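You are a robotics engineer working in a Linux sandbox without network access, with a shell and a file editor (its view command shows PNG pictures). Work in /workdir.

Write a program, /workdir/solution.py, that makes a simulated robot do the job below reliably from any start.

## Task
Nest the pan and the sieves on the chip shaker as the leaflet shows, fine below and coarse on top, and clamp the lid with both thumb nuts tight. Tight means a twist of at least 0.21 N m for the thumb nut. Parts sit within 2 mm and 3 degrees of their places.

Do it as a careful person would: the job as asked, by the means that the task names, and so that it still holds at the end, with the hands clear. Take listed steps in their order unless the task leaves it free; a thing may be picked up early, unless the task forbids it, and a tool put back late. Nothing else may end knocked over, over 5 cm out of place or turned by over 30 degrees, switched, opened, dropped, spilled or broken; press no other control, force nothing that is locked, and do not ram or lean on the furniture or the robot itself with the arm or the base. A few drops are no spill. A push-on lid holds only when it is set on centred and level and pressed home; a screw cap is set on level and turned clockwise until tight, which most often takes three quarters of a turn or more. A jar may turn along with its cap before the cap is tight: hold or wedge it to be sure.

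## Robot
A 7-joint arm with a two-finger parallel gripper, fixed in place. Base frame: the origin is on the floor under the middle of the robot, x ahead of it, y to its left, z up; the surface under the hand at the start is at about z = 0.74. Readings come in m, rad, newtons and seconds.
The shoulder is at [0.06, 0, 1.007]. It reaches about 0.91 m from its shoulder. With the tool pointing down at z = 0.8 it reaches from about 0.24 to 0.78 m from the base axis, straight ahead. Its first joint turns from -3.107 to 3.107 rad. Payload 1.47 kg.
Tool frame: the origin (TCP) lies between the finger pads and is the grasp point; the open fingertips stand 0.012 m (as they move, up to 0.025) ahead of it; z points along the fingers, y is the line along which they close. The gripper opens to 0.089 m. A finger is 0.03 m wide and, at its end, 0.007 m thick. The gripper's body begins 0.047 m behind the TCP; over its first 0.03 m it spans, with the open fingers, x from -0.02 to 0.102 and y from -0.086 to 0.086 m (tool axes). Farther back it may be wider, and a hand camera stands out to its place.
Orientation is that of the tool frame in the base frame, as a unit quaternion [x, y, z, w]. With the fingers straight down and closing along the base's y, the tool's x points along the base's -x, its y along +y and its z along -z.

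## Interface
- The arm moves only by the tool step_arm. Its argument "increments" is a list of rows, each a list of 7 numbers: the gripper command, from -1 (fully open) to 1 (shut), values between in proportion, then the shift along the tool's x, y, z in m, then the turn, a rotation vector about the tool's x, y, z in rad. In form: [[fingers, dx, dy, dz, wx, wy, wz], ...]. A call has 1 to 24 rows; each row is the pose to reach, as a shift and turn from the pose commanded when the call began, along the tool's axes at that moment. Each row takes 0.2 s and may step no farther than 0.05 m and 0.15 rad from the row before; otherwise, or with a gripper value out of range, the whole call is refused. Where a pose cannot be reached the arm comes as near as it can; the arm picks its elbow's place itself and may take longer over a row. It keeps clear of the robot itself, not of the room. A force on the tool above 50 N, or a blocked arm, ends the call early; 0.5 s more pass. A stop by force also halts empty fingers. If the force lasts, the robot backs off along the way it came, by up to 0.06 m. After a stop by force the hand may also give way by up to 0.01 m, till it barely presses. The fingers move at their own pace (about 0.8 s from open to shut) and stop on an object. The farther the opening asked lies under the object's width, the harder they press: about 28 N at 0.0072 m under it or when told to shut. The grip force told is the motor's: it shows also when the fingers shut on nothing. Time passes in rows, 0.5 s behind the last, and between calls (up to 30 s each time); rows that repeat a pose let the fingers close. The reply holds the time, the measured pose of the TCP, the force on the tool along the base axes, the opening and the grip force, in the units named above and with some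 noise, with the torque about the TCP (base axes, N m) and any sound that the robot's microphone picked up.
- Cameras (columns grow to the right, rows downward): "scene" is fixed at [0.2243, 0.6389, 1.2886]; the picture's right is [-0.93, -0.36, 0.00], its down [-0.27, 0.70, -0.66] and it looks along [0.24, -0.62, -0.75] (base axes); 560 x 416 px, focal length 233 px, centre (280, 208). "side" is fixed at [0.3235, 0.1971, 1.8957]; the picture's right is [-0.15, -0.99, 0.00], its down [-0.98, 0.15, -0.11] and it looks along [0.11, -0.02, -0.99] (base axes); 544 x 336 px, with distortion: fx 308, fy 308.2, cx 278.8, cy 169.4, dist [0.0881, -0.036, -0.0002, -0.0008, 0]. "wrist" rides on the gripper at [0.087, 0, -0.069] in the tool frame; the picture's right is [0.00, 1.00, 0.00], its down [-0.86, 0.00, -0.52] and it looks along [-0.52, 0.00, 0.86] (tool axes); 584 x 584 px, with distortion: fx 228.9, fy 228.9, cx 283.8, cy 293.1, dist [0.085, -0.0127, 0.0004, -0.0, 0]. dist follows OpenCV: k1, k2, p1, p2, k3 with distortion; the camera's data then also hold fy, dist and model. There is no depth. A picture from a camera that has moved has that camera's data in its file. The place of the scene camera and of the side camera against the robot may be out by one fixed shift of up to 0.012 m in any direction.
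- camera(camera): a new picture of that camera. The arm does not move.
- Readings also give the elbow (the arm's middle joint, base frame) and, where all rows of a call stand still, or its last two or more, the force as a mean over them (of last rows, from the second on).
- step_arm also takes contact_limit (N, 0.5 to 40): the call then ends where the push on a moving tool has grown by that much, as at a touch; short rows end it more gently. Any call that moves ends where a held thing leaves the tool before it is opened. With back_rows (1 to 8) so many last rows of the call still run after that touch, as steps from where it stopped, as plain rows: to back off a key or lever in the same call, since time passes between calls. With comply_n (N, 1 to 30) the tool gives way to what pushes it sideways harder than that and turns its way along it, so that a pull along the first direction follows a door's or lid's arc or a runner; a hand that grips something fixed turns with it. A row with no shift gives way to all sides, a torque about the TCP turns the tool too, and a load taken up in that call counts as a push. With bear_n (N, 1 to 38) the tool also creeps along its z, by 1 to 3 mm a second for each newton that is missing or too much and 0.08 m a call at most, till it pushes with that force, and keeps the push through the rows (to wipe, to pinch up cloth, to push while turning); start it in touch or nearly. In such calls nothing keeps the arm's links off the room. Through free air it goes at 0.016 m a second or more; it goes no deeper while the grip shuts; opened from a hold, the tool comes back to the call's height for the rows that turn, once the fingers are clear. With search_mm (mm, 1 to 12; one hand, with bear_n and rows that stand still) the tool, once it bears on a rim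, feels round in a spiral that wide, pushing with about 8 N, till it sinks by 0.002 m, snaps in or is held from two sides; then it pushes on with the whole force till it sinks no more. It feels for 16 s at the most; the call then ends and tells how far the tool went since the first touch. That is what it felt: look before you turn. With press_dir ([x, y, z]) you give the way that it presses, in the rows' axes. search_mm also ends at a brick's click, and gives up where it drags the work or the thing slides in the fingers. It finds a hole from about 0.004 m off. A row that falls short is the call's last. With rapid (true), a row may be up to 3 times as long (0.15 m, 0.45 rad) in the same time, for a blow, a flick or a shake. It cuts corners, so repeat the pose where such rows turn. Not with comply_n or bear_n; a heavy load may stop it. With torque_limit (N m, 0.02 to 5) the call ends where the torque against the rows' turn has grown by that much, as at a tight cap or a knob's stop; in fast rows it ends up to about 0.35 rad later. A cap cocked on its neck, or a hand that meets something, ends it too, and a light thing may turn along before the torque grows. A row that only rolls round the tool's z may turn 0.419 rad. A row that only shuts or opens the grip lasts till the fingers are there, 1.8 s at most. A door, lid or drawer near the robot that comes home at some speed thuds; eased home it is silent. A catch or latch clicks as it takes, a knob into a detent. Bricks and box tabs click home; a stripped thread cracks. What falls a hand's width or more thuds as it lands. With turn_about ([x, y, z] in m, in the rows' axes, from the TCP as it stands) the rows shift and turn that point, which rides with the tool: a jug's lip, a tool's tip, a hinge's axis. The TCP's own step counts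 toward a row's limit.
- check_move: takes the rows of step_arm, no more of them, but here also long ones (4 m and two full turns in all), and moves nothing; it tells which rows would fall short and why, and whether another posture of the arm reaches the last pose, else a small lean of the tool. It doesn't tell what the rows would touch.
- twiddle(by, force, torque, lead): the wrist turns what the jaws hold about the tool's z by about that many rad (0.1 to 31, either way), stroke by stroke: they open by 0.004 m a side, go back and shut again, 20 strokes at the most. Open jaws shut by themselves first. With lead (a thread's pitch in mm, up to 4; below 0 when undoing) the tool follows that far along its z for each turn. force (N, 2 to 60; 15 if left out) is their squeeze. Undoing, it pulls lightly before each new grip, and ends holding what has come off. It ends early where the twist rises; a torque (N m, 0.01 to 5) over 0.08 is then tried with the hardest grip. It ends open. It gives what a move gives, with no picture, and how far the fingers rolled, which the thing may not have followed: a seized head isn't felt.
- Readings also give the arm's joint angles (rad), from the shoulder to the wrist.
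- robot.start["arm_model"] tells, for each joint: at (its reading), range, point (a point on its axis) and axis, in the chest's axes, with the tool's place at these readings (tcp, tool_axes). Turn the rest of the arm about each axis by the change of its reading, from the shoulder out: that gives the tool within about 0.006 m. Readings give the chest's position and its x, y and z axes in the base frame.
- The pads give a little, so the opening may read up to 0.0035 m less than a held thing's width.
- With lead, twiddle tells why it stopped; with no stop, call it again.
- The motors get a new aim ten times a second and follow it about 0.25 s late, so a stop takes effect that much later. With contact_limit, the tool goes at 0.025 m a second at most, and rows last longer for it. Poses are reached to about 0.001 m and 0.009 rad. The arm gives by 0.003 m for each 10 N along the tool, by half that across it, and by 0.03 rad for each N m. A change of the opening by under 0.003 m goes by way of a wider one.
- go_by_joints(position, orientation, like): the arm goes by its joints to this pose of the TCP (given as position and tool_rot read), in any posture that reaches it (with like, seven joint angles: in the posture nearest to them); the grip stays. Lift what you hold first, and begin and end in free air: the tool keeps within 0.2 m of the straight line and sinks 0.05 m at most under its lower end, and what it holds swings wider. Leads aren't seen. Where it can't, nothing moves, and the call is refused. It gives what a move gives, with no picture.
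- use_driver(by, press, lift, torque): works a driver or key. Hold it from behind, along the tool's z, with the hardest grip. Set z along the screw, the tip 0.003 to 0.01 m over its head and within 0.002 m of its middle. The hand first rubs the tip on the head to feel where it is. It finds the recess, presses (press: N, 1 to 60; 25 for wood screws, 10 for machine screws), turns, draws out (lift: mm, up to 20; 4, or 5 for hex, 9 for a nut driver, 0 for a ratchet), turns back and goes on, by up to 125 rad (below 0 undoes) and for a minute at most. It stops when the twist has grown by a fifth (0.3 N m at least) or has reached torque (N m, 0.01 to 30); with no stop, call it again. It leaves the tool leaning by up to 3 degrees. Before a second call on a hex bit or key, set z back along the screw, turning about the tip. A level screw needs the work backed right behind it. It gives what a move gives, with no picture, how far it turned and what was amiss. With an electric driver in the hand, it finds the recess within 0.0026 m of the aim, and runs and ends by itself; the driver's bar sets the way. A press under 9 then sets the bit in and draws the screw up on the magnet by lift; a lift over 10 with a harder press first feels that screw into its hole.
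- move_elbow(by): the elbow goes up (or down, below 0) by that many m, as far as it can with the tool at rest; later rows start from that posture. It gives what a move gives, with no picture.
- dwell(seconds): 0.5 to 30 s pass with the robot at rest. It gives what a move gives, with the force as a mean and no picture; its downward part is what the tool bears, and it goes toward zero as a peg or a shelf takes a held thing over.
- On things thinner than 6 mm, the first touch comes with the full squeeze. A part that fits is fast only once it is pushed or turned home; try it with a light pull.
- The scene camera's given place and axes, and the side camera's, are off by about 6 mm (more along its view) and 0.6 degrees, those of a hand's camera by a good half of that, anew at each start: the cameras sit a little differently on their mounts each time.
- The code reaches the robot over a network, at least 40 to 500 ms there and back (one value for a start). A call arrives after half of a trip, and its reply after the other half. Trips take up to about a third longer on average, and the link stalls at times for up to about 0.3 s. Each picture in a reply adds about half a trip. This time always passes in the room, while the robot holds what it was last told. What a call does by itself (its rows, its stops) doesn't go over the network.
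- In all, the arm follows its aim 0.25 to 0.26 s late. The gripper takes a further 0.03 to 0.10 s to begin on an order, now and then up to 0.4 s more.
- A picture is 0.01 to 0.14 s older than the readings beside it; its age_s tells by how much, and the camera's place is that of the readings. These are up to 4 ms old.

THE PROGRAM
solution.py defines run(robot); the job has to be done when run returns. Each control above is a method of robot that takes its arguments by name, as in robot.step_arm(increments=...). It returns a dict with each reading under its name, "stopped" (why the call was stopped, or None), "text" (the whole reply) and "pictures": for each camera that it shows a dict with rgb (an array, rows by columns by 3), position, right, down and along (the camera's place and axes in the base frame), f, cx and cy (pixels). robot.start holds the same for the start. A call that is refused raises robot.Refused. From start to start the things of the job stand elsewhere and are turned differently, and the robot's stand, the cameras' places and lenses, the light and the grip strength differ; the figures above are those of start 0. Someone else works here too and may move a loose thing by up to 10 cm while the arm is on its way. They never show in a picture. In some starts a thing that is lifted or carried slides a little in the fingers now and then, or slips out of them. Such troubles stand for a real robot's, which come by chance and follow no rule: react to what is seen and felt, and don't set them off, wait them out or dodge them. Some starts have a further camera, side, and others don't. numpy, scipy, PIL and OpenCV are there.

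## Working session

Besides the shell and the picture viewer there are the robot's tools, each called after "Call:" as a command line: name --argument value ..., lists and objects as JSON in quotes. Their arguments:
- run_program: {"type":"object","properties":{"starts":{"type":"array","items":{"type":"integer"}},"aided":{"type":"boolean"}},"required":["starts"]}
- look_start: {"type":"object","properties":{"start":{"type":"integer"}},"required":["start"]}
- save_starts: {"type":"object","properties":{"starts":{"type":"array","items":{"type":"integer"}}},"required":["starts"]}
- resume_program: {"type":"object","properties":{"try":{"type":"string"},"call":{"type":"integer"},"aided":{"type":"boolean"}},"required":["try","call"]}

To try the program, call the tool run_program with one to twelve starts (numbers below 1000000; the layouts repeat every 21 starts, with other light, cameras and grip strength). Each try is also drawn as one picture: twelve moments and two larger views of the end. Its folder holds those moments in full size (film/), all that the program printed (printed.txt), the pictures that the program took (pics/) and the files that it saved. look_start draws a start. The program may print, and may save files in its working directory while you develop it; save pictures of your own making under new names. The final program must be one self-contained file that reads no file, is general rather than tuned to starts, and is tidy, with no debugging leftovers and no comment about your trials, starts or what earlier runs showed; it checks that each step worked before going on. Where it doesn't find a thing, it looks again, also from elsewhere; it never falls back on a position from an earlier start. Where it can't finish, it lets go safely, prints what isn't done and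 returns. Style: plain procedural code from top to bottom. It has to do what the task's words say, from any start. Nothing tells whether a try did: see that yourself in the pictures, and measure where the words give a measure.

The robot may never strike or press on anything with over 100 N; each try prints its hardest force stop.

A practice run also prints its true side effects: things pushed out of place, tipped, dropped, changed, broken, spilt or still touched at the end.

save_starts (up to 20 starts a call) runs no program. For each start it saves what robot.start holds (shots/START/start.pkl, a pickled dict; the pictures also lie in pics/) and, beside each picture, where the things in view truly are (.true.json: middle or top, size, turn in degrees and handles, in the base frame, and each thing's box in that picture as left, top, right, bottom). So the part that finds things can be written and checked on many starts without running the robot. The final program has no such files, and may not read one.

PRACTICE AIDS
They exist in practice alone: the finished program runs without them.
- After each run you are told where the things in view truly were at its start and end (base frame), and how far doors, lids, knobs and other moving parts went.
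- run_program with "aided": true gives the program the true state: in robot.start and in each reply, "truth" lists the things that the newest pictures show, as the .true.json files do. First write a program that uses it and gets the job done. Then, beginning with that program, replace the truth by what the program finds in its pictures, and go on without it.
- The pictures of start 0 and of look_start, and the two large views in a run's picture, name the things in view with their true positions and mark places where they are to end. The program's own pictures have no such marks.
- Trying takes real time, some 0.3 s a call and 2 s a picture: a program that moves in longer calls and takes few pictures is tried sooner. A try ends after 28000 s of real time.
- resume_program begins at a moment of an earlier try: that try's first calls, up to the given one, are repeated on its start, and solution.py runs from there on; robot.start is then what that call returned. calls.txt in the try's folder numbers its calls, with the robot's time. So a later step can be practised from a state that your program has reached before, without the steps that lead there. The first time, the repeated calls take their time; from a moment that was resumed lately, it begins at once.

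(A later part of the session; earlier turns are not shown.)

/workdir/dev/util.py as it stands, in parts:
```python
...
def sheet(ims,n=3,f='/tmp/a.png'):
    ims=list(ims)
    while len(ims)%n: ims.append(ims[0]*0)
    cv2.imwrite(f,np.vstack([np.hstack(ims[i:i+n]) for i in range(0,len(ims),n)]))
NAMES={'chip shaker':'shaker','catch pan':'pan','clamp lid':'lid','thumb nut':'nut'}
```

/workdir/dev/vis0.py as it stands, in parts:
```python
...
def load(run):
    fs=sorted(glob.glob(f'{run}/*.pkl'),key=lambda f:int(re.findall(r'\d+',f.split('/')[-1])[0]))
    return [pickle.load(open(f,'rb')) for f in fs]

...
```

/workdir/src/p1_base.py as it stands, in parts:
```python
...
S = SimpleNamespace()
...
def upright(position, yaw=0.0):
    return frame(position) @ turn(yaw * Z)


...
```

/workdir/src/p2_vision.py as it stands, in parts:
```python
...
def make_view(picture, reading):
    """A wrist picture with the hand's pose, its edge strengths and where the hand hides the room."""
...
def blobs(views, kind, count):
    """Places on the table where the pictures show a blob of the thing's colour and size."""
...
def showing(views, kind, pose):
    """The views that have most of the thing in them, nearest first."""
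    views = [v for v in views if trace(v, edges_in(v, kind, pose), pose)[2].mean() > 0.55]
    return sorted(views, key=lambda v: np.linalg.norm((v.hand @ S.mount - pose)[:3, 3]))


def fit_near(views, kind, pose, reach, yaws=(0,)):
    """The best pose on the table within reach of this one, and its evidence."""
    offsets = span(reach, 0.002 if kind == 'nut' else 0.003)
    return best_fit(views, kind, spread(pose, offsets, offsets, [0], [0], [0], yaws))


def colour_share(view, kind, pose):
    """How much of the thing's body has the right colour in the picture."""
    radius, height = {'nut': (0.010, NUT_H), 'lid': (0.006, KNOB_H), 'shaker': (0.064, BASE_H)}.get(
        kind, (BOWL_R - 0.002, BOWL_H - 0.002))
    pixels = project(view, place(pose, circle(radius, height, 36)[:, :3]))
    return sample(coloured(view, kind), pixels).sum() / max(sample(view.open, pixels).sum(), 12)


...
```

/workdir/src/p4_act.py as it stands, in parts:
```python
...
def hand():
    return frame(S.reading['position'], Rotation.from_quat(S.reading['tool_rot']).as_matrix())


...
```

Call:
run_program --starts '[0,1,2,3,4,5,6,7,8,9,10,11]' --aided true

```text
start 0: the program ran to its end; ended at 67 s after 30 calls; force stops 0; side effects: none; picture: runs/012_start0/film.png
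truly, at the start (base frame, m): chip shaker middle [0.674, 0.108, 0.844], turned 137.0 degrees; catch pan middle [0.679, -0.118, 0.761], turned -83.0 degrees; fine sieve middle [0.409, 0.519, 0.761], turned 47.0 degrees; medium sieve middle [0.64, -0.309, 0.761], turned -22.0 degrees; coarse sieve middle [0.728, 0.378, 0.761], turned -45.0 degrees; clamp lid middle [0.53, 0.349, 0.755], turned -14.0 degrees; thumb nut middle [0.493, 0.047, 0.748], turned -170.0 degrees; thumb nut middle [0.385, -0.18, 0.748], turned -145.0 degrees
truly, at the end (base frame, m): chip shaker middle [0.674, 0.108, 0.844], turned 137.0 degrees; catch pan middle [0.679, -0.118, 0.761], turned -83.0 degrees; fine sieve middle [0.409, 0.519, 0.761], turned 47.0 degrees; medium sieve middle [0.64, -0.309, 0.761], turned -22.0 degrees; coarse sieve middle [0.728, 0.378, 0.761], turned -45.0 degrees; clamp lid middle [0.53, 0.349, 0.755], turned -14.0 degrees; thumb nut middle [0.493, 0.047, 0.748], turned -170.0 degrees; thumb nut middle [0.385, -0.18, 0.748], turned -145.0 degrees
Not done: the medium sieve is not to be seen
end t 66.4 views 13 cpu 36

start 1: the program ran to its end; ended at 284 s after 185 calls; force stops 0; side effects: none; picture: runs/012_start1/film.png
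truly, at the start (base frame, m): chip shaker middle [0.483, 0.293, 0.844], turned 46.0 degrees; catch pan middle [0.737, 0.316, 0.761], turned -90.0 degrees; fine sieve middle [0.221, 0.618, 0.761], turned -2.0 degrees; medium sieve middle [0.828, 0.092, 0.761], turned -136.0 degrees; coarse sieve middle [0.518, 0.541, 0.761], turned -141.0 degrees; clamp lid middle [0.261, 0.422, 0.755], turned 33.0 degrees; thumb nut middle [0.671, 0.187, 0.748], turned 145.0 degrees; thumb nut middle [0.657, 0.387, 0.748], turned 67.0 degrees
truly, at the end (base frame, m): chip shaker middle [0.483, 0.293, 0.844], turned 46.0 degrees; catch pan middle [0.483, 0.294, 0.807], turned -162.0 degrees; fine sieve middle [0.483, 0.294, 0.841], turned -31.0 degrees; medium sieve middle [0.484, 0.294, 0.875], turned -37.0 degrees; coarse sieve middle [0.518, 0.541, 0.761], turned -141.0 degrees; clamp lid middle [0.261, 0.422, 0.755], turned 33.0 degrees; thumb nut middle [0.671, 0.187, 0.748], turned 145.0 degrees; thumb nut middle [0.657, 0.387, 0.748], turned 67.0 degrees
Not done: the coarse sieve does not stay where it is seen
end t 283.4 views 51 cpu 74

start 2: the program ran to its end; ended at 223 s after 100 calls; force stops 0; side effects: none; picture: runs/012_start2/film.png
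truly, at the start (base frame, m): chip shaker middle [0.47, -0.367, 0.844], turned 175.0 degrees; catch pan middle [0.649, -0.476, 0.761], turned 88.0 degrees; fine sieve middle [0.603, 0.085, 0.761], turned -95.0 degrees; medium sieve middle [0.503, -0.677, 0.761], turned -3.0 degrees; coarse sieve middle [0.763, -0.075, 0.761], turned -119.0 degrees; clamp lid middle [0.343, -0.129, 0.755], turned 69.0 degrees; thumb nut middle [0.616, -0.311, 0.748], turned -163.0 degrees; thumb nut middle [0.424, -0.537, 0.748], turned -74.0 degrees
truly, at the end (base frame, m): chip shaker middle [0.47, -0.367, 0.844], turned 175.0 degrees; catch pan middle [0.649, -0.476, 0.761], turned 88.0 degrees; fine sieve middle [0.603, 0.085, 0.761], turned -95.0 degrees; medium sieve middle [0.503, -0.677, 0.761], turned -3.0 degrees; coarse sieve middle [0.763, -0.075, 0.761], turned -119.0 degrees; clamp lid middle [0.343, -0.129, 0.755], turned 69.0 degrees; thumb nut middle [0.616, -0.311, 0.748], turned -163.0 degrees; thumb nut middle [0.424, -0.537, 0.748], turned -74.0 degrees
Not done: the pan does not stay where it is seen
end t 222.3 views 44 cpu 102

start 3: the program ran to its end; ended at 281 s after 182 calls; force stops 0; side effects: none; picture: runs/012_start3/film.png
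truly, at the start (base frame, m): chip shaker middle [0.678, -0.291, 0.844], turned 101.0 degrees; catch pan middle [0.397, -0.44, 0.761], turned 130.0 degrees; fine sieve middle [0.635, 0.22, 0.761], turned -12.0 degrees; medium sieve middle [0.643, -0.588, 0.761], turned -147.0 degrees; coarse sieve middle [0.63, -0.011, 0.761], turned 159.0 degrees; clamp lid middle [0.354, -0.014, 0.755], turned -160.0 degrees; thumb nut middle [0.407, -0.218, 0.748], turned 36.0 degrees; thumb nut middle [0.454, -0.136, 0.748], turned 168.0 degrees
truly, at the end (base frame, m): chip shaker middle [0.678, -0.291, 0.844], turned 101.0 degrees; catch pan middle [0.678, -0.292, 0.807], turned 116.0 degrees; fine sieve middle [0.678, -0.291, 0.841], turned -89.0 degrees; medium sieve middle [0.678, -0.291, 0.875], turned -75.0 degrees; coarse sieve middle [0.63, -0.011, 0.761], turned 159.0 degrees; clamp lid middle [0.354, -0.014, 0.755], turned -160.0 degrees; thumb nut middle [0.407, -0.218, 0.748], turned 36.0 degrees; thumb nut middle [0.454, -0.136, 0.748], turned 168.0 degrees
Not done: the coarse sieve does not stay where it is seen
end t 281.0 views 52 cpu 74

start 4: the program ran to its end; ended at 188 s after 107 calls; force stops 0; side effects: none; picture: runs/012_start4/film.png
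truly, at the start (base frame, m): chip shaker middle [0.243, -0.366, 0.844], turned 152.0 degrees; catch pan middle [0.615, -0.51, 0.761], turned -178.0 degrees; fine sieve middle [0.739, -0.158, 0.761], turned 132.0 degrees; medium sieve middle [0.265, -0.677, 0.761], turned 36.0 degrees; coarse sieve middle [0.509, -0.373, 0.761], turned -36.0 degrees; clamp lid middle [0.474, -0.15, 0.755], turned 65.0 degrees; thumb nut middle [0.401, -0.6, 0.748], turned -139.0 degrees; thumb nut middle [0.317, -0.559, 0.748], turned 129.0 degrees
truly, at the end (base frame, m): chip shaker middle [0.243, -0.366, 0.844], turned 152.0 degrees; catch pan middle [0.244, -0.367, 0.807], turned -73.0 degrees; fine sieve middle [0.739, -0.158, 0.761], turned 132.0 degrees; medium sieve middle [0.265, -0.677, 0.761], turned 36.0 degrees; coarse sieve middle [0.509, -0.373, 0.761], turned -36.0 degrees; clamp lid middle [0.474, -0.15, 0.755], turned 65.0 degrees; thumb nut middle [0.401, -0.6, 0.748], turned -139.0 degrees; thumb nut middle [0.317, -0.559, 0.748], turned 129.0 degrees
Not done: the fine sieve does not stay where it is seen
end t 187.7 views 36 cpu 60

start 5: the program ran to its end; ended at 726 s after 404 calls; force stops 0; side effects: sv nut1 was dropped, not set down; sv nut0 was dropped, not set down; picture: runs/012_start5/film.png
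truly, at the start (base frame, m): chip shaker middle [0.509, -0.169, 0.844], turned -166.0 degrees; catch pan middle [0.746, -0.393, 0.761], turned 178.0 degrees; fine sieve middle [0.584, 0.0, 0.761], turned -2.0 degrees; medium sieve middle [0.69, -0.59, 0.761], turned -137.0 degrees; coarse sieve middle [0.751, -0.003, 0.761], turned -158.0 degrees; clamp lid middle [0.384, 0.049, 0.755], turned 93.0 degrees; thumb nut middle [0.37, -0.309, 0.748], turned -35.0 degrees; thumb nut middle [0.32, -0.405, 0.748], turned -169.0 degrees
truly, at the end (base frame, m): chip shaker middle [0.502, -0.155, 0.844], turned -175.0 degrees; catch pan middle [0.502, -0.155, 0.807], turned -46.0 degrees; fine sieve middle [0.502, -0.155, 0.841], turned -10.0 degrees; medium sieve middle [0.503, -0.156, 0.875], turned 141.0 degrees; coarse sieve middle [0.503, -0.156, 0.909], turned -177.0 degrees; clamp lid middle [0.502, -0.154, 0.945], turned 5.0 degrees; thumb nut middle [0.583, -0.18, 0.793], turned 104.0 degrees; thumb nut middle [0.281, -0.202, 0.748], turned -39.0 degrees
end t 725.8 views 49 cpu 47

start 6: the program ran to its end; ended at 348 s after 230 calls; force stops 0; side effects: none; picture: runs/012_start6/film.png
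truly, at the start (base frame, m): chip shaker middle [0.623, -0.205, 0.844], turned -80.0 degrees; catch pan middle [0.311, -0.328, 0.761], turned -79.0 degrees; fine sieve middle [0.727, 0.136, 0.761], turned -13.0 degrees; medium sieve middle [0.689, -0.515, 0.761], turned -81.0 degrees; coarse sieve middle [0.732, -0.003, 0.761], turned -103.0 degrees; clamp lid middle [0.393, -0.03, 0.755], turned 148.0 degrees; thumb nut middle [0.424, -0.154, 0.748], turned 176.0 degrees; thumb nut middle [0.767, -0.307, 0.748], turned -64.0 degrees
truly, at the end (base frame, m): chip shaker middle [0.623, -0.205, 0.844], turned -80.0 degrees; catch pan middle [0.624, -0.205, 0.807], turned -129.0 degrees; fine sieve middle [0.624, -0.205, 0.841], turned -39.0 degrees; medium sieve middle [0.624, -0.205, 0.875], turned -160.0 degrees; coarse sieve middle [0.624, -0.206, 0.909], turned -122.0 degrees; clamp lid middle [0.624, -0.205, 0.945], turned 100.0 degrees; thumb nut middle [0.476, -0.41, 0.748], turned 150.0 degrees; thumb nut middle [0.765, -0.307, 0.748], turned -64.0 degrees; leaflet middle [0.952, -0.014, 0.873], turned -90.0 degrees
Not done: the nut cannot be reached with a grip that is clear of the other things
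end t 347.5 views 42 cpu 60

start 7: the program ran to its end; ended at 355 s after 191 calls; force stops 0; side effects: none; picture: runs/012_start7/film.png
truly, at the start (base frame, m): chip shaker middle [0.412, -0.489, 0.844], turned -137.0 degrees; catch pan middle [0.292, -0.636, 0.761], turned -156.0 degrees; fine sieve middle [0.564, -0.559, 0.761], turned 59.0 degrees; medium sieve middle [0.099, -0.575, 0.761], turned -131.0 degrees; coarse sieve middle [0.665, -0.291, 0.761], turned -177.0 degrees; clamp lid middle [0.424, -0.203, 0.755], turned -41.0 degrees; thumb nut middle [0.332, -0.382, 0.748], turned 134.0 degrees; thumb nut middle [0.238, -0.369, 0.748], turned -134.0 degrees
truly, at the end (base frame, m): chip shaker middle [0.412, -0.489, 0.844], turned -137.0 degrees; catch pan middle [0.412, -0.489, 0.807], turned -31.0 degrees; fine sieve middle [0.412, -0.489, 0.841], turned 88.0 degrees; medium sieve middle [0.099, -0.575, 0.761], turned -131.0 degrees; coarse sieve middle [0.665, -0.291, 0.761], turned -177.0 degrees; clamp lid middle [0.424, -0.203, 0.755], turned -41.0 degrees; thumb nut middle [0.332, -0.382, 0.748], turned 134.0 degrees; thumb nut middle [0.238, -0.369, 0.748], turned -134.0 degrees
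Not done: the medium sieve does not stay where it is seen
end t 354.5 views 71 cpu 94

start 8: the program ran to its end; ended at 60 s after 30 calls; force stops 0; side effects: none; picture: runs/012_start8/film.png
truly, at the start (base frame, m): chip shaker middle [0.383, -0.402, 0.844], turned 13.0 degrees; catch pan middle [0.641, -0.284, 0.761], turned 140.0 degrees; fine sieve middle [0.739, 0.166, 0.761], turned -25.0 degrees; medium sieve middle [0.727, -0.569, 0.761], turned -114.0 degrees; coarse sieve middle [0.683, -0.06, 0.761], turned -51.0 degrees; clamp lid middle [0.446, 0.041, 0.755], turned -100.0 degrees; thumb nut middle [0.463, -0.19, 0.748], turned 102.0 degrees; thumb nut middle [0.576, -0.146, 0.748], turned 10.0 degrees
truly, at the end (base frame, m): chip shaker middle [0.383, -0.402, 0.844], turned 13.0 degrees; catch pan middle [0.641, -0.284, 0.761], turned 140.0 degrees; fine sieve middle [0.739, 0.166, 0.761], turned -25.0 degrees; medium sieve middle [0.727, -0.569, 0.761], turned -114.0 degrees; coarse sieve middle [0.683, -0.06, 0.761], turned -51.0 degrees; clamp lid middle [0.446, 0.041, 0.755], turned -100.0 degrees; thumb nut middle [0.463, -0.19, 0.748], turned 102.0 degrees; thumb nut middle [0.576, -0.146, 0.748], turned 10.0 degrees
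Not done: the pan is not to be seen
end t 60.2 views 13 cpu 44

start 9: the program ran to its end; ended at 71 s after 30 calls; force stops 0; side effects: none; picture: runs/012_start9/film.png
truly, at the start (base frame, m): chip shaker middle [0.559, 0.118, 0.844], turned -147.0 degrees; catch pan middle [0.729, -0.154, 0.761], turned -92.0 degrees; fine sieve middle [0.675, 0.348, 0.761], turned -130.0 degrees; medium sieve middle [0.628, -0.392, 0.761], turned 177.0 degrees; coarse sieve middle [0.781, 0.061, 0.761], turned -35.0 degrees; clamp lid middle [0.486, 0.31, 0.755], turned 0.0 degrees; thumb nut middle [0.579, -0.193, 0.748], turned 38.0 degrees; thumb nut middle [0.557, -0.092, 0.748], turned -33.0 degrees
truly, at the end (base frame, m): chip shaker middle [0.559, 0.118, 0.844], turned -147.0 degrees; catch pan middle [0.729, -0.154, 0.761], turned -92.0 degrees; fine sieve middle [0.675, 0.348, 0.761], turned -130.0 degrees; medium sieve middle [0.628, -0.392, 0.761], turned 177.0 degrees; coarse sieve middle [0.781, 0.061, 0.761], turned -35.0 degrees; clamp lid middle [0.486, 0.31, 0.755], turned 0.0 degrees; thumb nut middle [0.579, -0.193, 0.748], turned 38.0 degrees; thumb nut middle [0.557, -0.092, 0.748], turned -33.0 degrees
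Not done: the fine sieve is not to be seen
end t 70.6 views 13 cpu 46

start 10: the program ran to its end; ended at 40 s after 15 calls; force stops 0; side effects: none; picture: runs/012_start10/film.png
truly, at the start (base frame, m): chip shaker middle [0.678, -0.11, 0.844], turned -13.0 degrees; catch pan middle [0.711, -0.284, 0.761], turned 63.0 degrees; fine sieve middle [0.7, 0.247, 0.761], turned -70.0 degrees; medium sieve middle [0.662, -0.5, 0.761], turned -75.0 degrees; coarse sieve middle [0.7, 0.101, 0.761], turned 5.0 degrees; clamp lid middle [0.484, 0.269, 0.755], turned 119.0 degrees; thumb nut middle [0.519, -0.32, 0.748], turned 40.0 degrees; thumb nut middle [0.42, -0.241, 0.748], turned 120.0 degrees
truly, at the end (base frame, m): chip shaker middle [0.678, -0.11, 0.844], turned -13.0 degrees; catch pan middle [0.711, -0.284, 0.761], turned 63.0 degrees; fine sieve middle [0.7, 0.247, 0.761], turned -70.0 degrees; medium sieve middle [0.662, -0.5, 0.761], turned -75.0 degrees; coarse sieve middle [0.7, 0.101, 0.761], turned 5.0 degrees; clamp lid middle [0.484, 0.269, 0.755], turned 119.0 degrees; thumb nut middle [0.519, -0.32, 0.748], turned 40.0 degrees; thumb nut middle [0.42, -0.241, 0.748], turned 120.0 degrees; leaflet middle [0.944, -0.087, 0.873], turned -94.0 degrees
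Not done: the pan cannot be reached with a grip that is clear of the other things
end t 40.2 views 6 cpu 25

start 11: the program ran to its end; ended at 318 s after 173 calls; force stops 0; side effects: none; picture: runs/012_start11/film.png
truly, at the start (base frame, m): chip shaker middle [0.645, -0.186, 0.844], turned 9.0 degrees; catch pan middle [0.721, -0.445, 0.761], turned -167.0 degrees; fine sieve middle [0.542, -0.03, 0.761], turned 174.0 degrees; medium sieve middle [0.431, -0.527, 0.761], turned 149.0 degrees; coarse sieve middle [0.761, 0.026, 0.761], turned 171.0 degrees; clamp lid middle [0.374, -0.09, 0.755], turned -2.0 degrees; thumb nut middle [0.451, -0.383, 0.748], turned -152.0 degrees; thumb nut middle [0.605, -0.435, 0.748], turned -4.0 degrees
truly, at the end (base frame, m): chip shaker middle [0.645, -0.186, 0.844], turned 9.0 degrees; catch pan middle [0.645, -0.187, 0.807], turned -30.0 degrees; fine sieve middle [0.645, -0.187, 0.841], turned 165.0 degrees; medium sieve middle [0.645, -0.187, 0.875], turned -158.0 degrees; coarse sieve middle [0.761, 0.026, 0.761], turned 171.0 degrees; clamp lid middle [0.374, -0.09, 0.755], turned -2.0 degrees; thumb nut middle [0.451, -0.383, 0.748], turned -152.0 degrees; thumb nut middle [0.605, -0.435, 0.748], turned -4.0 degrees
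Not done: the coarse sieve does not stay where it is seen
end t 317.3 views 52 cpu 80
```

```bash
cd /workdir; du -sh runs/012_start5; ls runs/012_start5 | head -8; cut -c1-230 runs/012_start5/trace.txt | sed -n '18,85p'
```

```text
44M	runs/012_start5
calls.txt
film
film.png
pics
printed.txt
solution.py
trace.txt
v000.pkl
  41.5 #14    go_b 0  <0.5054 -0.1694 1.0298 y87.9 t0.3 v> F [0.8, -0.3, 0.5] M [0.0, 0.01, -0.02] g 0.0201 j3 -0.176  
  41.5 #15    look 5 
  41.5 #15    < calibrate  = [<0.5086 -0.1680 0.7381 y14.3 t0.0>, <0.7460 -0.3924 0.7381 y-7.7 t0.0>, <0.5843 0.0009 0.7381 y-3.8 t0.0>, <0.6899 -0.5890 0.7381 y0.1 t0.0>, <0.7506 -0.0024 0.7381 y0.4 t0.0>, <0.3832 0.0500 0.7381 y
  41.5 #15    mount [ 0.0875 -0.0006 -0.0715] table 0.7380775540056539
  41.5 #15   > bring_closer []
  41.5 #15     < turning_grip  = [<0.0000 0.0000 0.0267 y0.0 t0.0 v>, 1.6186, -2.1814]
  41.5 #15    < choose_grip [nut, <0.3699 -0.3082 0.7381 y3.2 t0.0>, <0.5784 -0.1502 0.9411 y14.3 t0.0>] = way(<0.3699 -0.3082 0.7648 y-41.8 t0.0 v> c0.018)
  41.5 #15     < turning_grip  = [<0.0000 0.0000 0.0267 y0.0 t0.0 v>, 1.6186, -2.1814]
  41.5 #15    < choose_grip [nut, <0.3199 -0.4051 0.7381 y-6.9 t0.0>, <0.5784 -0.1502 0.9411 y14.3 t0.0>] = way(<0.3199 -0.4051 0.7648 y-51.9 t0.0 v> c0.024)
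  41.5 #15   > fetch [pan, <0.5086 -0.1680 0.7841 y14.3 t0.0>]
  41.5 #15    > locate [pan, <0.5086 -0.1680 0.7841 y14.3 t0.0>, None]
  41.5 #15     < choose_grip [pan, <0.7460 -0.3924 0.7381 y-7.7 t0.0>, <0.5086 -0.1680 0.7841 y14.3 t0.0>] = way(<0.7003 -0.3733 0.7821 y-112.7 t11.5 v> c0.032)
  50.8 #16     go_b 0  <0.7001 -0.3737 1.0278 y-112.3 t20.5 v> F [0.3, -0.1, 0.1] M [-0.01, 0.0, 0.0] g 0.0201 j3 -0.066  
  50.8 #17     look 6  leaflet[0.961, -0.159, 0.873]y-89.0t0
  50.8 #17     < note_parts  = [[pan, <0.7464 -0.3927 0.7381 y0.0 t0.0>], [fine sieve, <0.5856 -0.0003 0.7381 y0.0 t0.0>]]
  50.8 #17     < choose_grip [pan, <0.7460 -0.3924 0.7381 y-7.7 t0.0>, <0.5086 -0.1680 0.7841 y14.3 t0.0>] = way(<0.7003 -0.3733 0.7821 y-112.7 t11.5 v> c0.032)
  50.8 #17    < locate  = [<0.7460 -0.3924 0.7381 y-7.7 t0.0>, way(<0.7003 -0.3733 0.7821 y-112.7 t11.5 v> c0.032)]
  50.8 #17    > grasp [pan, <0.7460 -0.3924 0.7381 y-7.7 t0.0>, way(<0.7003 -0.3733 0.7821 y-112.7 t11.5 v> c0.032)]
  57.1 #18     step 2  <0.7001 -0.3736 1.0280 y-112.6 t20.5 v> F [-0.5, -0.3, -0.1] M [0.0, -0.01, 0.01] g 0.0379 j3 -0.068  mean force: [0.14, 0.05, -0.17]
  58.1 #19     go_b 0  <0.7001 -0.3736 1.0280 y-112.6 t20.5 v> F [-0.9, 0.5, 0.4] M [0.03, 0.0, 0.01] g 0.0379 j3 -0.068  
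  60.8 #20     step 8  <0.7007 -0.3729 0.8363 y-112.6 t11.5 v> F [-0.6, 0.5, -0.4] M [-0.02, -0.02, 0.04] g 0.0379 j3 -0.03  
  60.8 #21     look 7 
  60.8 #21     < best_fit  = [<0.7469 -0.3930 0.7381 y-7.8 t0.0>, 0.7382]
  62.7 #22     step 2  <0.7011 -0.3737 0.8169 y-112.6 t11.4 v> F [0.5, -0.2, 0.3] M [-0.02, -0.02, 0.02] g 0.0379 j3 -0.03  
  65.1 #23     step 8 {'contact_limit': 4} <0.7013 -0.3738 0.7863 y-112.6 t11.5 v> F [0.2, -0.5, 0.2] M [0.0, 0.03, 0.01] g 0.0379 j3 -0.031  
  66.3 #24     step 2  <0.7013 -0.3740 0.7827 y-112.6 t11.5 v> F [0.0, -1.1, -0.3] M [-0.01, 0.0, -0.04] g 0.0379 j3 -0.031  
  68.1 #25     step 2  <0.7012 -0.3739 0.7822 y-112.6 t11.4 v> F [0.4, 0.9, 1.0] M [0.02, 0.04, 0.01] g 0.0047 j3 -0.031  mean force: [-0.23, 0.0, -0.03]
  70.0 #26     step 5  <0.7003 -0.3738 0.8370 y-112.6 t11.6 v> F [0.0, -0.1, -0.4] M [-0.01, 0.03, -0.02] g 0.0047 j3 -0.045  
  70.0 #27     look 8  catch pan[0.749, -0.394, 0.826]y180.0t12
  70.0 #27     < best_fit  = [<0.7533 -0.3952 0.8031 y-112.6 t11.5>, 0.7341]
  70.0 #27     load [-0.0008 -0.0491  0.0448] [-0.0033 -0.0048 -0.0004] axis [ 0.0048 -0.0033 -1.    ]
  73.2 #28     step 8  <0.7006 -0.3734 1.0288 y-112.6 t20.4 v> F [1.1, 0.1, -0.8] M [0.01, 0.03, 0.06] g 0.0047 j3 -0.063  
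  73.2 #28   > stack [pan, <0.5086 -0.1680 0.7841 y14.3 t0.0>]
  73.2 #28    > bring [pan, <0.5086 -0.1680 0.7841 y14.3 t0.0>]
  77.0 #29     go_b 0  <0.5335 -0.2102 1.0282 y29.4 t0.3 v> F [0.7, 0.3, -1.0] M [-0.03, -0.03, -0.02] g 0.0047 j3 0.04  
  77.0 #30     look 9  catch pan[0.509, -0.168, 1.006]y-39.0t0
  77.0 #30     < best_fit  = [<0.5087 -0.1674 0.9838 y29.4 t0.3>, 0.7308]
  77.0 #30     load [-0.0008 -0.0491  0.0449] [-0.0046 -0.0053 -0.0008] axis [ 0.0053 -0.0047 -1.    ]
  77.0 #30    < bring  = <0.5086 -0.1680 0.7841 y29.3 t0.0>
  77.0 #30    > insert [<0.5086 -0.1680 0.7841 y29.3 t0.0>, 0.0080]
  79.8 #31     step 7  <0.5322 -0.2117 0.8482 y29.4 t0.3 v> F [0.2, 0.2, -0.5] M [-0.01, 0.0, 0.01] g 0.0047 j3 0.028  
  79.8 #32     look 10  catch pan[0.508, -0.169, 0.826]y-39.0t0
  79.8 #32     < best_fit  = [<0.5075 -0.1689 0.8039 y29.4 t0.2>, 0.6081]
  79.8 #32     load [-0.0008 -0.049   0.0448] [-0.0054 -0.0051 -0.0005] axis [ 0.0051 -0.0054 -1.    ]
  81.6 #33     step 2  <0.5328 -0.2113 0.8402 y29.1 t0.6 v> F [-0.2, -0.2, -1.1] M [-0.02, 0.0, 0.02] g 0.0047 j3 0.028  
  82.8 #34     step 2  <0.5330 -0.2098 0.8395 y29.1 t0.6 v> F [0.0, -0.4, -0.2] M [-0.03, -0.01, 0.0] g 0.0047 j3 0.03  
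  84.0 #35     step 2  <0.5344 -0.2112 0.8391 y29.5 t0.4 v> F [0.4, 0.3, -1.4] M [-0.04, 0.0, -0.03] g 0.0047 j3 0.028  
  85.2 #36     step 2  <0.5336 -0.2106 0.8400 y29.5 t0.6 v> F [-0.3, 0.6, -1.7] M [-0.01, 0.0, -0.01] g 0.0047 j3 0.031  
  86.4 #37     step 2  <0.5336 -0.2106 0.8397 y29.1 t0.6 v> F [-0.3, 0.3, -0.4] M [-0.04, -0.03, 0.02] g 0.0047 j3 0.03  
  89.5 #38     step 9 {'contact_limit': 3} <0.5332 -0.2101 0.8291 y29.2 t0.4 v> F [0.1, -0.9, 0.5] M [-0.08, -0.03, 0.03] g 0.0047 j3 0.028 stopped in row 9: the force on the tool changed by as much as was aske 
  89.5 #38    < insert  = True
  90.7 #39    step 2  <0.5332 -0.2101 0.8291 y29.2 t0.4 v> F [0.1, -0.1, 0.0] M [-0.05, -0.04, 0.03] g 0.0047 j3 0.028  
  91.9 #40    step 2  <0.5329 -0.2118 0.8295 y29.1 t0.4 v> F [0.5, -0.3, -0.6] M [-0.06, -0.05, 0.0] g 0.0047 j3 0.028  
  93.1 #41    step 2  <0.5330 -0.2100 0.8291 y29.5 t0.4 v> F [0.1, -0.3, -1.0] M [-0.01, -0.04, 0.0] g 0.0047 j3 0.03  
  94.3 #42    step 2  <0.5340 -0.2110 0.8290 y29.5 t0.3 v> F [-0.3, -0.7, -0.1] M [-0.01, -0.01, -0.06] g 0.0047 j3 0.028  
  95.5 #43    step 2  <0.5325 -0.2111 0.8292 y29.1 t0.7 v> F [0.3, 0.4, -0.6] M [-0.01, -0.03, 0.01] g 0.0047 j3 0.028  
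  97.4 #44    step 2  <0.5325 -0.2111 0.8292 y29.1 t0.7 v> F [-1.0, -1.0, -0.6] M [0.02, 0.0, 0.0] g 0.0298 j3 0.028  mean force: [0.06, 0.12, -0.01]
  99.2 #45    step 5  <0.5328 -0.2104 0.8788 y29.1 t0.7 v> F [-1.1, 0.1, -0.1] M [-0.02, -0.02, -0.01] g 0.0298 j3 0.028  
  99.2 #46    look 11  catch pan[0.509, -0.169, 0.807]y-39.0t0
  99.2 #46    < best_fit  = [<0.5079 -0.1679 0.7844 y29.3 t0.1>, 0.6015]
  99.2 #46   < stack  = <0.5079 -0.1679 0.7844 y29.3 t0.1>
  99.2 #46   > fetch [fine sieve, <0.5086 -0.1680 0.8181 y14.3 t0.0>]
  99.2 #46    > locate [fine sieve, <0.5086 -0.1680 0.8181 y14.3 t0.0>, None]
  99.2 #46     < choose_grip [fine sieve, <0.5856 -0.0003 0.7381 y0.0 t0.0>, <0.5086 -0.1680 0.8181 y14.3 t0.0>] = way(<0.5856 0.0492 0.7821 y0.0 t0.0 v> c0.039)
 101.6 #47     step 3  <0.5332 -0.2110 0.9097 y29.1 t0.6 v> F [0.2, 0.7, 0.7] M [-0.02, 0.0, 0.01] g 0.0298 j3 0.026  
 103.4 #48     step 5  <0.5319 -0.2093 1.0267 y29.1 t0.7 v> F [0.2, -0.2, -0.1] M [-0.02, 0.0, 0.02] g 0.0298 j3 0.023  
 105.8 #49     go_b 0  <0.5855 0.0497 1.0279 y-0.1 t0.1 v> F [0.9, -0.8, -0.3] M [0.0, -0.02, 0.0] g 0.0298 j3 0.063  
 105.8 #50     look 12 
```

```bash
cd /workdir; n=$(grep -n "> fetch \[nut" runs/012_start5/trace.txt | head -1 | cut -d: -f1); cut -c1-250 runs/012_start5/trace.txt | sed -n "$((n+14)),$((n+75))p"
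```

```text
 316.1 #192    go_b 0  <0.3712 -0.3084 1.0282 y-40.6 t0.2 v> F [-0.1, 0.1, 0.0] M [0.01, -0.02, -0.01] g 0.0482 j3 -0.068  
 318.5 #193    step 8  <0.3698 -0.3066 0.8207 y-41.1 t0.1 v> F [0.4, -1.0, -0.4] M [-0.01, 0.0, 0.01] g 0.0482 j3 -0.089  
 318.5 #194    look 37 
 318.5 #194    < best_fit  = [<0.3701 -0.3077 0.7381 y4.8 t0.0>, 0.7925]
 320.4 #195    step 2  <0.3698 -0.3083 0.7990 y-40.6 t0.0 v> F [0.3, 0.3, 0.3] M [-0.01, -0.01, -0.04] g 0.0482 j3 -0.012  
 322.7 #196    step 8 {'contact_limit': 4} <0.3706 -0.3088 0.7685 y-40.6 t0.1 v> F [-1.0, -0.2, -0.1] M [0.01, 0.0, -0.03] g 0.0482 j3 -0.016  
 323.9 #197    step 2  <0.3703 -0.3077 0.7636 y-40.6 t0.5 v> F [0.4, 0.7, -0.4] M [0.01, 0.01, 0.01] g 0.0482 j3 -0.021  
 325.1 #198    step 2  <0.3707 -0.3077 0.7652 y-41.1 t0.1 v> F [-0.1, 0.7, -1.3] M [0.0, -0.04, 0.02] g 0.0482 j3 -0.016  
 326.4 #199    step 2  <0.3693 -0.3078 0.7652 y-40.6 t0.1 v> F [-0.2, -0.1, 0.2] M [0.0, -0.01, -0.04] g 0.0482 j3 -0.016  
 327.6 #200    step 2  <0.3693 -0.3078 0.7652 y-40.6 t0.1 v> F [0.3, -0.3, -0.3] M [0.05, 0.01, 0.0] g 0.0482 j3 -0.016  
 328.8 #201    step 2  <0.3708 -0.3080 0.7640 y-41.1 t0.2 v> F [0.5, -0.1, 0.0] M [0.0, -0.01, -0.02] g 0.0482 j3 -0.017  
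 330.4 #202    step 2  <0.3708 -0.3079 0.7650 y-41.1 t0.1 v> F [-0.2, 0.8, 2.6] M [-0.02, 0.01, 0.01] g 0.0294 j3 -0.017  mean force: [-0.23, 0.38, 1.61]
 332.1 #203    step 5  <0.3704 -0.3076 0.8206 y-40.6 t0.3 v> F [0.2, 0.1, -0.3] M [0.01, 0.02, -0.01] g 0.0294 j3 -0.024  
 332.1 #204    look 38  thumb nut[0.371, -0.308, 0.804]y-34.0t1
 332.1 #204    < best_fit  = [<0.3619 -0.2993 0.7859 y-41.5 t8.0>, 0.8235]
 332.1 #204    load [-0.0116 -0.0006  0.0348] [ 0.0019 -0.1324  0.0144] axis [ 0.132   0.0028 -0.9912]
 335.1 #205    step 8  <0.3706 -0.3071 1.0272 y-40.6 t0.1 v> F [-0.6, -0.4, -0.8] M [0.01, -0.01, -0.03] g 0.0294 j3 -0.044  
 335.1 #205  > start_nut [<0.5784 -0.1502 0.9411 y14.3 t0.0>]
 338.3 #206   go_b 0  <0.5788 -0.1436 1.0279 y92.7 t7.6 v> F [-0.6, 0.0, -0.9] M [-0.01, -0.02, -0.02] g 0.0293 j3 0.042  
 338.3 #206   > insert [<0.5784 -0.1502 0.9411 y91.9 t0.0>, 0.0040]
 339.7 #207    step 3  <0.5788 -0.1444 0.9942 y92.5 t7.7 v> F [-0.4, 0.4, -0.9] M [0.0, 0.0, 0.01] g 0.0293 j3 0.042  
 339.7 #208    look 39  thumb nut[0.579, -0.142, 0.978]y104.0t8
 339.7 #208    < best_fit  = [<0.5781 -0.1451 0.9641 y90.6 t4.1>, 0.7281]
 339.7 #208    load [-0.0047 -0.0005  0.0297] [-0.0053 -0.064   0.0324] axis [ 0.064  -0.0043 -0.9979]
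 341.6 #209    step 2  <0.5782 -0.1473 0.9787 y94.3 t3.6 v> F [-0.2, 0.6, -1.9] M [0.01, -0.01, 0.02] g 0.0293 j3 0.042  
 342.8 #210    step 2  <0.5790 -0.1467 0.9770 y93.8 t3.7 v> F [0.5, 0.1, 0.4] M [-0.04, 0.01, 0.02] g 0.0293 j3 0.042  
 344.0 #211    step 2  <0.5789 -0.1465 0.9782 y93.8 t3.7 v> F [-0.3, 0.7, -0.9] M [0.01, 0.0, 0.01] g 0.0293 j3 0.042  
 345.2 #212    step 2  <0.5791 -0.1487 0.9784 y93.3 t3.9 v> F [-0.2, -0.9, -0.7] M [-0.04, -0.01, 0.01] g 0.0293 j3 0.04  
 346.4 #213    step 2  <0.5788 -0.1465 0.9779 y93.8 t3.7 v> F [-0.7, -0.1, -1.0] M [-0.01, 0.02, 0.0] g 0.0293 j3 0.042  
 348.5 #214    step 6 {'contact_limit': 3} <0.5791 -0.1466 0.9728 y93.8 t3.7 v> F [-0.6, -0.7, -0.5] M [0.01, 0.03, 0.0] g 0.0293 j3 0.042 stopped in row 6: the force on the tool changed by as much as was aske 
 348.5 #214   < insert  = True
 350.1 #215   step 4 {'contact_limit': 3} <0.5792 -0.1467 0.9728 y93.8 t3.7 v> F [-0.6, 0.0, 0.8] M [-0.02, 0.02, -0.02] g 0.0293 j3 0.042 stopped in row 4: the force on the tool changed by as much as was aske 
 355.6 #216   step 24 {'torque_limit': 0.15} <0.5778 -0.1535 0.9726 y-86.0 t3.6 v> F [0.2, -0.5, -0.1] M [0.0, 0.0, 0.01] g 0.0293 j3 -0.236  
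 357.3 #217   step 2  <0.5778 -0.1535 0.9726 y-86.0 t3.6 v> F [0.0, 0.1, 0.7] M [0.0, -0.06, -0.03] g 0.0479 j3 -0.236  mean force: [-0.26, -0.16, -0.12] | heard: thud
 357.3 #217  < start_nut  = <0.5784 -0.1502 0.9405 y-87.9 t0.0>
 357.3 #217  > run_down [<0.5784 -0.1502 0.9405 y-87.9 t0.0>, 0.0008]
 357.3 #217   < turning_grip  = [<0.0000 0.0000 0.0267 y0.0 t0.0 v>, 1.6186, -2.1814]
 358.5 #218   step 2  <0.5787 -0.1494 0.9677 y-86.0 t0.2 v> F [-0.2, 0.2, 0.2] M [-0.02, -0.03, 0.0] g 0.0487 j3 -0.229  
 358.5 #219    look 40  thumb nut[0.593, -0.184, 0.793]y113.0t180
 358.5 #219    < best_fit  = [<0.5784 -0.1502 0.9339 y-82.5 t0.0>, 0.1669]
 358.5 #219   < see_nut  = [<0.5784 -0.1502 0.9339 y-82.5 t0.0>, 0.1669]
 358.5 #219  < run_down  = <0.5784 -0.1502 0.9339 y-82.5 t0.0>
 358.5 #219  > fetch [nut, <0.4389 -0.1858 0.9411 y14.3 t0.0>]
 358.5 #219   > locate [nut, <0.4389 -0.1858 0.9411 y14.3 t0.0>, None]
 358.5 #219     < turning_grip  = [<0.0000 0.0000 0.0267 y0.0 t0.0 v>, 1.4447, -2.3553]
 358.5 #219    < choose_grip [nut, <0.3188 -0.4044 0.7381 y0.1 t0.0>, <0.4389 -0.1858 0.9411 y14.3 t0.0>] = way(<0.3188 -0.4044 0.7648 y-59.9 t0.0 v> c0.024)
 360.7 #220    step 3  <0.5781 -0.1493 0.9966 y-86.0 t0.2 v> F [-0.5, -0.1, 0.2] M [0.02, -0.04, -0.03] g 0.0487 j3 -0.232  
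 362.1 #221    step 3  <0.5792 -0.1514 1.0277 y-86.0 t0.2 v> F [-1.0, -0.1, 0.0] M [-0.01, -0.01, 0.0] g 0.0477 j3 -0.234  
 364.6 #222    go_b 0  <0.3182 -0.4047 1.0286 y-59.8 t0.2 v> F [0.0, 0.2, 0.1] M [0.0, 0.03, -0.02] g 0.0477 j3 -0.12  
 364.6 #223    look 41 
 364.6 #223    < note_parts  = [[nut, <0.3187 -0.4043 0.7381 y-2.2 t0.0>]]
 364.6 #223     < turning_grip  = [<0.0000 0.0000 0.0267 y0.0 t0.0 v>, 1.4447, -2.3553]
 364.6 #223    < choose_grip [nut, <0.3188 -0.4044 0.7381 y0.1 t0.0>, <0.4389 -0.1858 0.9411 y14.3 t0.0>] = way(<0.3188 -0.4044 0.7648 y-59.9 t0.0 v> c0.024)
 364.6 #223   < locate  = [<0.3188 -0.4044 0.7381 y0.1 t0.0>, way(<0.3188 -0.4044 0.7648 y-59.9 t0.0 v> c0.024)]
 364.6 #223   > grasp [nut, <0.3188 -0.4044 0.7381 y0.1 t0.0>, way(<0.3188 -0.4044 0.7648 y-59.9 t0.0 v> c0.024)]
 366.7 #224    step 2  <0.3187 -0.4044 1.0286 y-59.8 t0.2 v> F [-0.6, -0.1, 0.6] M [0.03, 0.0, 0.0] g 0.0477 j3 -0.12  mean force: [0.13, -0.2, 0.15]
 367.8 #225    go_b 0  <0.3187 -0.4044 1.0286 y-59.8 t0.2 v> F [0.6, -0.7, -0.1] M [-0.01, 0.0, -0.01] g 0.0477 j3 -0.12  
 370.1 #226    step 8  <0.3190 -0.4037 0.8199 y-59.8 t0.0 v> F [-0.3, 0.0, 0.0] M [-0.02, 0.01, -0.05] g 0.0477 j3 -0.038  
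 370.1 #227    look 42 
 370.1 #227    < best_fit  = [<0.3194 -0.4039 0.7381 y2.7 t0.0>, 0.8021]
 371.9 #228    step 2  <0.3197 -0.4044 0.8000 y-60.3 t0.2 v> F [0.1, -0.7, 0.2] M [-0.01, 0.0, 0.01] g 0.0477 j3 -0.042  
 374.3 #229    step 8 {'contact_limit': 4} <0.3184 -0.4030 0.7679 y-59.8 t0.3 v> F [0.5, -0.8, -0.4] M [0.01, 0.07, 0.0] g 0.0483 j3 -0.04  
```

```bash
cd /workdir; cat >> dev/util.py <<'E'
def dbg(f,state=True):
    d=pickle.load(open(f,'rb'))
    if state:
        for k,v in d['S'].items(): setattr(S,k,v)
    pic=dict(d['pic'],rgb=cv2.imdecode(d['png'],1))
    v=make_view(pic,d['state']); v.rgb=pic['rgb']; v.truth=d['truth']; v.where=d['where']; v.state=d['state']; v.f=f
    return v
def tpose(t):
    c=t['centre']; return upright((c[0],c[1],c[2]-t['size'][2]/2+(S.table-0.74)),np.radians(t['yaw']))
def label(im,text):
    cv2.putText(im,text,(4,14),0,0.45,(0,0,255),1); return im
E
cat > t13.py <<'E'
exec(open('dev/util.py').read())
ims=[]
for s in range(12):
    v=dbg(f'runs/012_start{s}/v001.pkl')
    ims.append(label(cv2.resize(v.rgb[:480,:,::-1],(438,360)),str(s)))
    print(s,np.median(v.rgb[:300].reshape(-1,3),0),np.median(v.rgb[520:570,200:380].reshape(-1,3),0))
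sheet(ims,4)
E
python3 t13.py
```

```text
0 [186. 164. 151.] [163. 134. 124.]
1 [147. 135. 129.] [120. 100.  96.]
2 [198. 177. 161.] [190. 168. 159.]
3 [170. 157. 149.] [132.  95.  86.]
4 [171. 153. 137.] [134. 102.  88.]
5 [150. 137. 124.] [125.  96.  85.]
6 [154. 137. 122.] [132. 102.  88.]
7 [165. 147. 136.] [137. 107.  96.]
8 [186. 170. 157.] [174. 154. 145.]
9 [177. 155. 142.] [141. 112. 102.]
10 [147. 130. 119.] [119.  90.  80.]
11 [147. 133. 121.] [121. 103.  97.]
```

View /tmp/a.png

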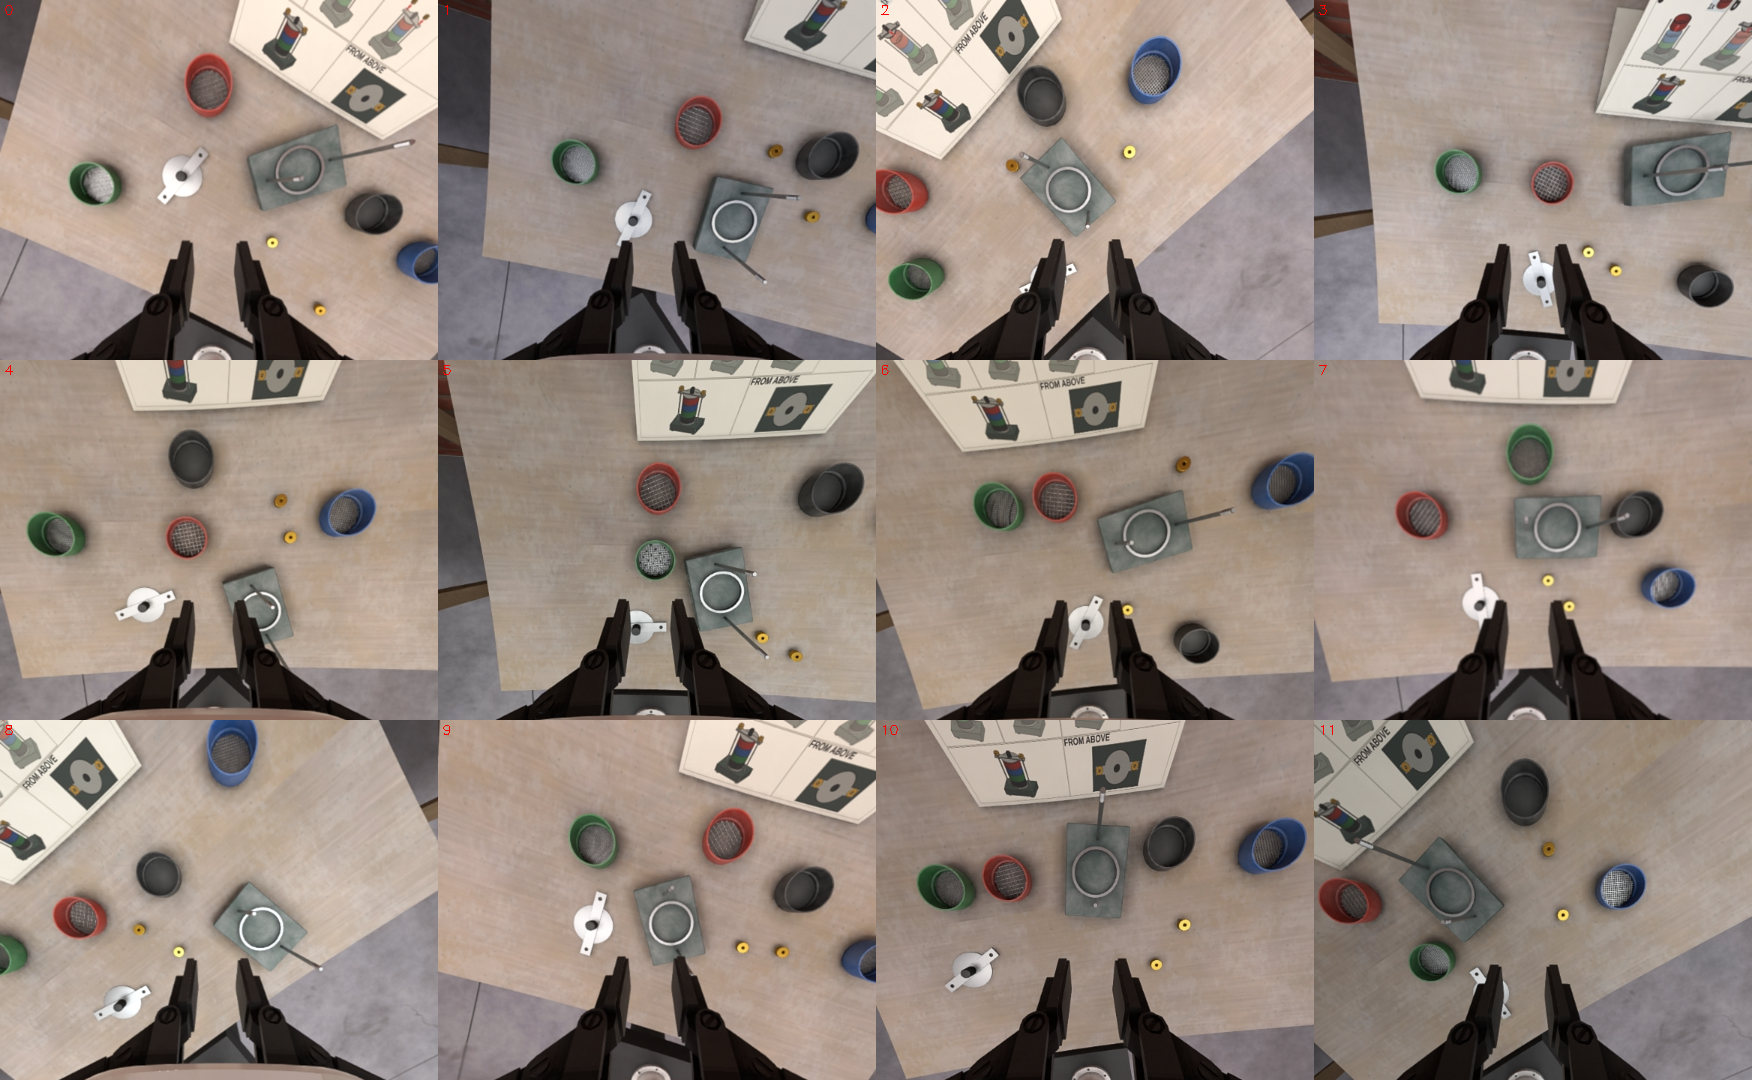

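```bash
cd /workdir; cat > t14.py <<'E'
exec(open('dev/util.py').read())
from collections import defaultdict
rec=defaultdict(list)
for s in range(12):
    fs=sorted(glob.glob(f'runs/012_start{s}/v*.pkl'))
    last=pickle.load(open(fs[-1],'rb'))['S']
    for f in fs[:30:2]:
        v=dbg(f); 
        if S.held: continue
        S.mount=last['mount']; S.table=last['table']
        white=np.median(v.rgb[:300].reshape(-1,3),0) if f==fs[0] else white
        for t in v.truth:
            kind=NAMES.get(t['name'],t['name'])
            if kind=='leaflet' or t['foot_top_z'][0]>0.741 or t['tilt']>2: continue
            p=tpose(t)
            if not showing([v],kind,p): continue
            q,sc=fit_near([v],kind,p,0.006)
            cs=colour_share(v,kind,q)
            bl=blobs([v],kind,8); d=np.linalg.norm(bl[:,:2]-p[:2,3],axis=1) if len(bl) else np.array([9])
            rec[kind].append((sc,cs,d.min()*1000,d.argmin(),np.linalg.norm((v.hand@S.mount-p)[:3,3]),f))
for k,r in rec.items():
    a=np.array([x[:5] for x in r]); print(k,len(a)); 
    for i,n in enumerate(('score','share','blobdist','rank')): print('   ',n,np.percentile(a[:,i],[0,2,10,50,90,98,100]))
pickle.dump(dict(rec),open('/tmp/rec.pkl','wb'))
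E
time python3 t14.py
```

```text
shaker 64
    score [0.4301 0.4793 0.5969 0.7191 0.7866 0.8137 0.826 ]
    share [0.2684 0.302  0.4471 0.8218 1.     1.     1.0083]
    blobdist [ 2.2361  5.3488  5.7983 22.0092 71.8    77.5861 77.5861]
    rank [0. 0. 0. 0. 0. 0. 1.]
pan 40
    score [0.6006 0.6646 0.7237 0.763  0.796  0.8253 0.8311]
    share [0.3066 0.3141 0.4249 0.8275 1.     1.     1.    ]
    blobdist [ 0.2     0.2     0.9     5.8086 20.8378 30.7996 37.4114]
    rank [0.   0.   0.   0.   1.1  2.22 3.  ]
medium sieve 42
    score [0.6878 0.7034 0.7211 0.7511 0.7805 0.8121 0.8337]
    share [0.1506 0.18   0.383  0.7133 0.9664 1.0025 1.0138]
    blobdist [  20.9194   21.8658   28.596    34.4485   39.2586 9000.     9000.    ]
    rank [0. 0. 0. 0. 0. 0. 0.]
lid 59
    score [0.51   0.6299 0.6674 0.7309 0.78   0.7941 0.7987]
    share [0.     0.     0.4888 1.     1.     1.0314 1.0422]
    blobdist [ 1.0198  1.0945  2.3707  6.1814 11.1982 14.143  16.4754]
    rank [0.   0.   0.   0.   2.   3.84 5.  ]
nut 148
    score [0.353  0.5034 0.7225 0.7924 0.8406 0.8606 0.8626]
    share [0.     0.     0.6867 1.     1.     1.0115 1.0424]
    blobdist [  0.7071   0.8884   1.005    2.2136   7.8134  12.2809 116.6826]
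    rank [0. 0. 0. 0. 1. 1. 1.]
fine sieve 56
    score [0.6114 0.6597 0.7043 0.743  0.7974 0.804  0.8041]
    share [0.1877 0.2605 0.4472 0.8458 0.9735 0.9982 1.    ]
    blobdist [16.2788 21.895  23.074  34.2171 39.008  46.1309 46.932 ]
    rank [0.  0.  0.  0.  0.  0.9 1. ]
coarse sieve 52
    score [0.6333 0.655  0.7196 0.7521 0.7842 0.794  0.7993]
    share [0.1618 0.2693 0.4287 0.8413 0.9778 0.9944 1.0071]
    blobdist [21.4709 23.9176 28.2455 34.4397 39.5311 42.0775 43.3545]
    rank [0.   0.   0.   0.   0.   1.98 3.  ]
real	1m28.350s
user	1m15.266s
sys	0m10.960s
```

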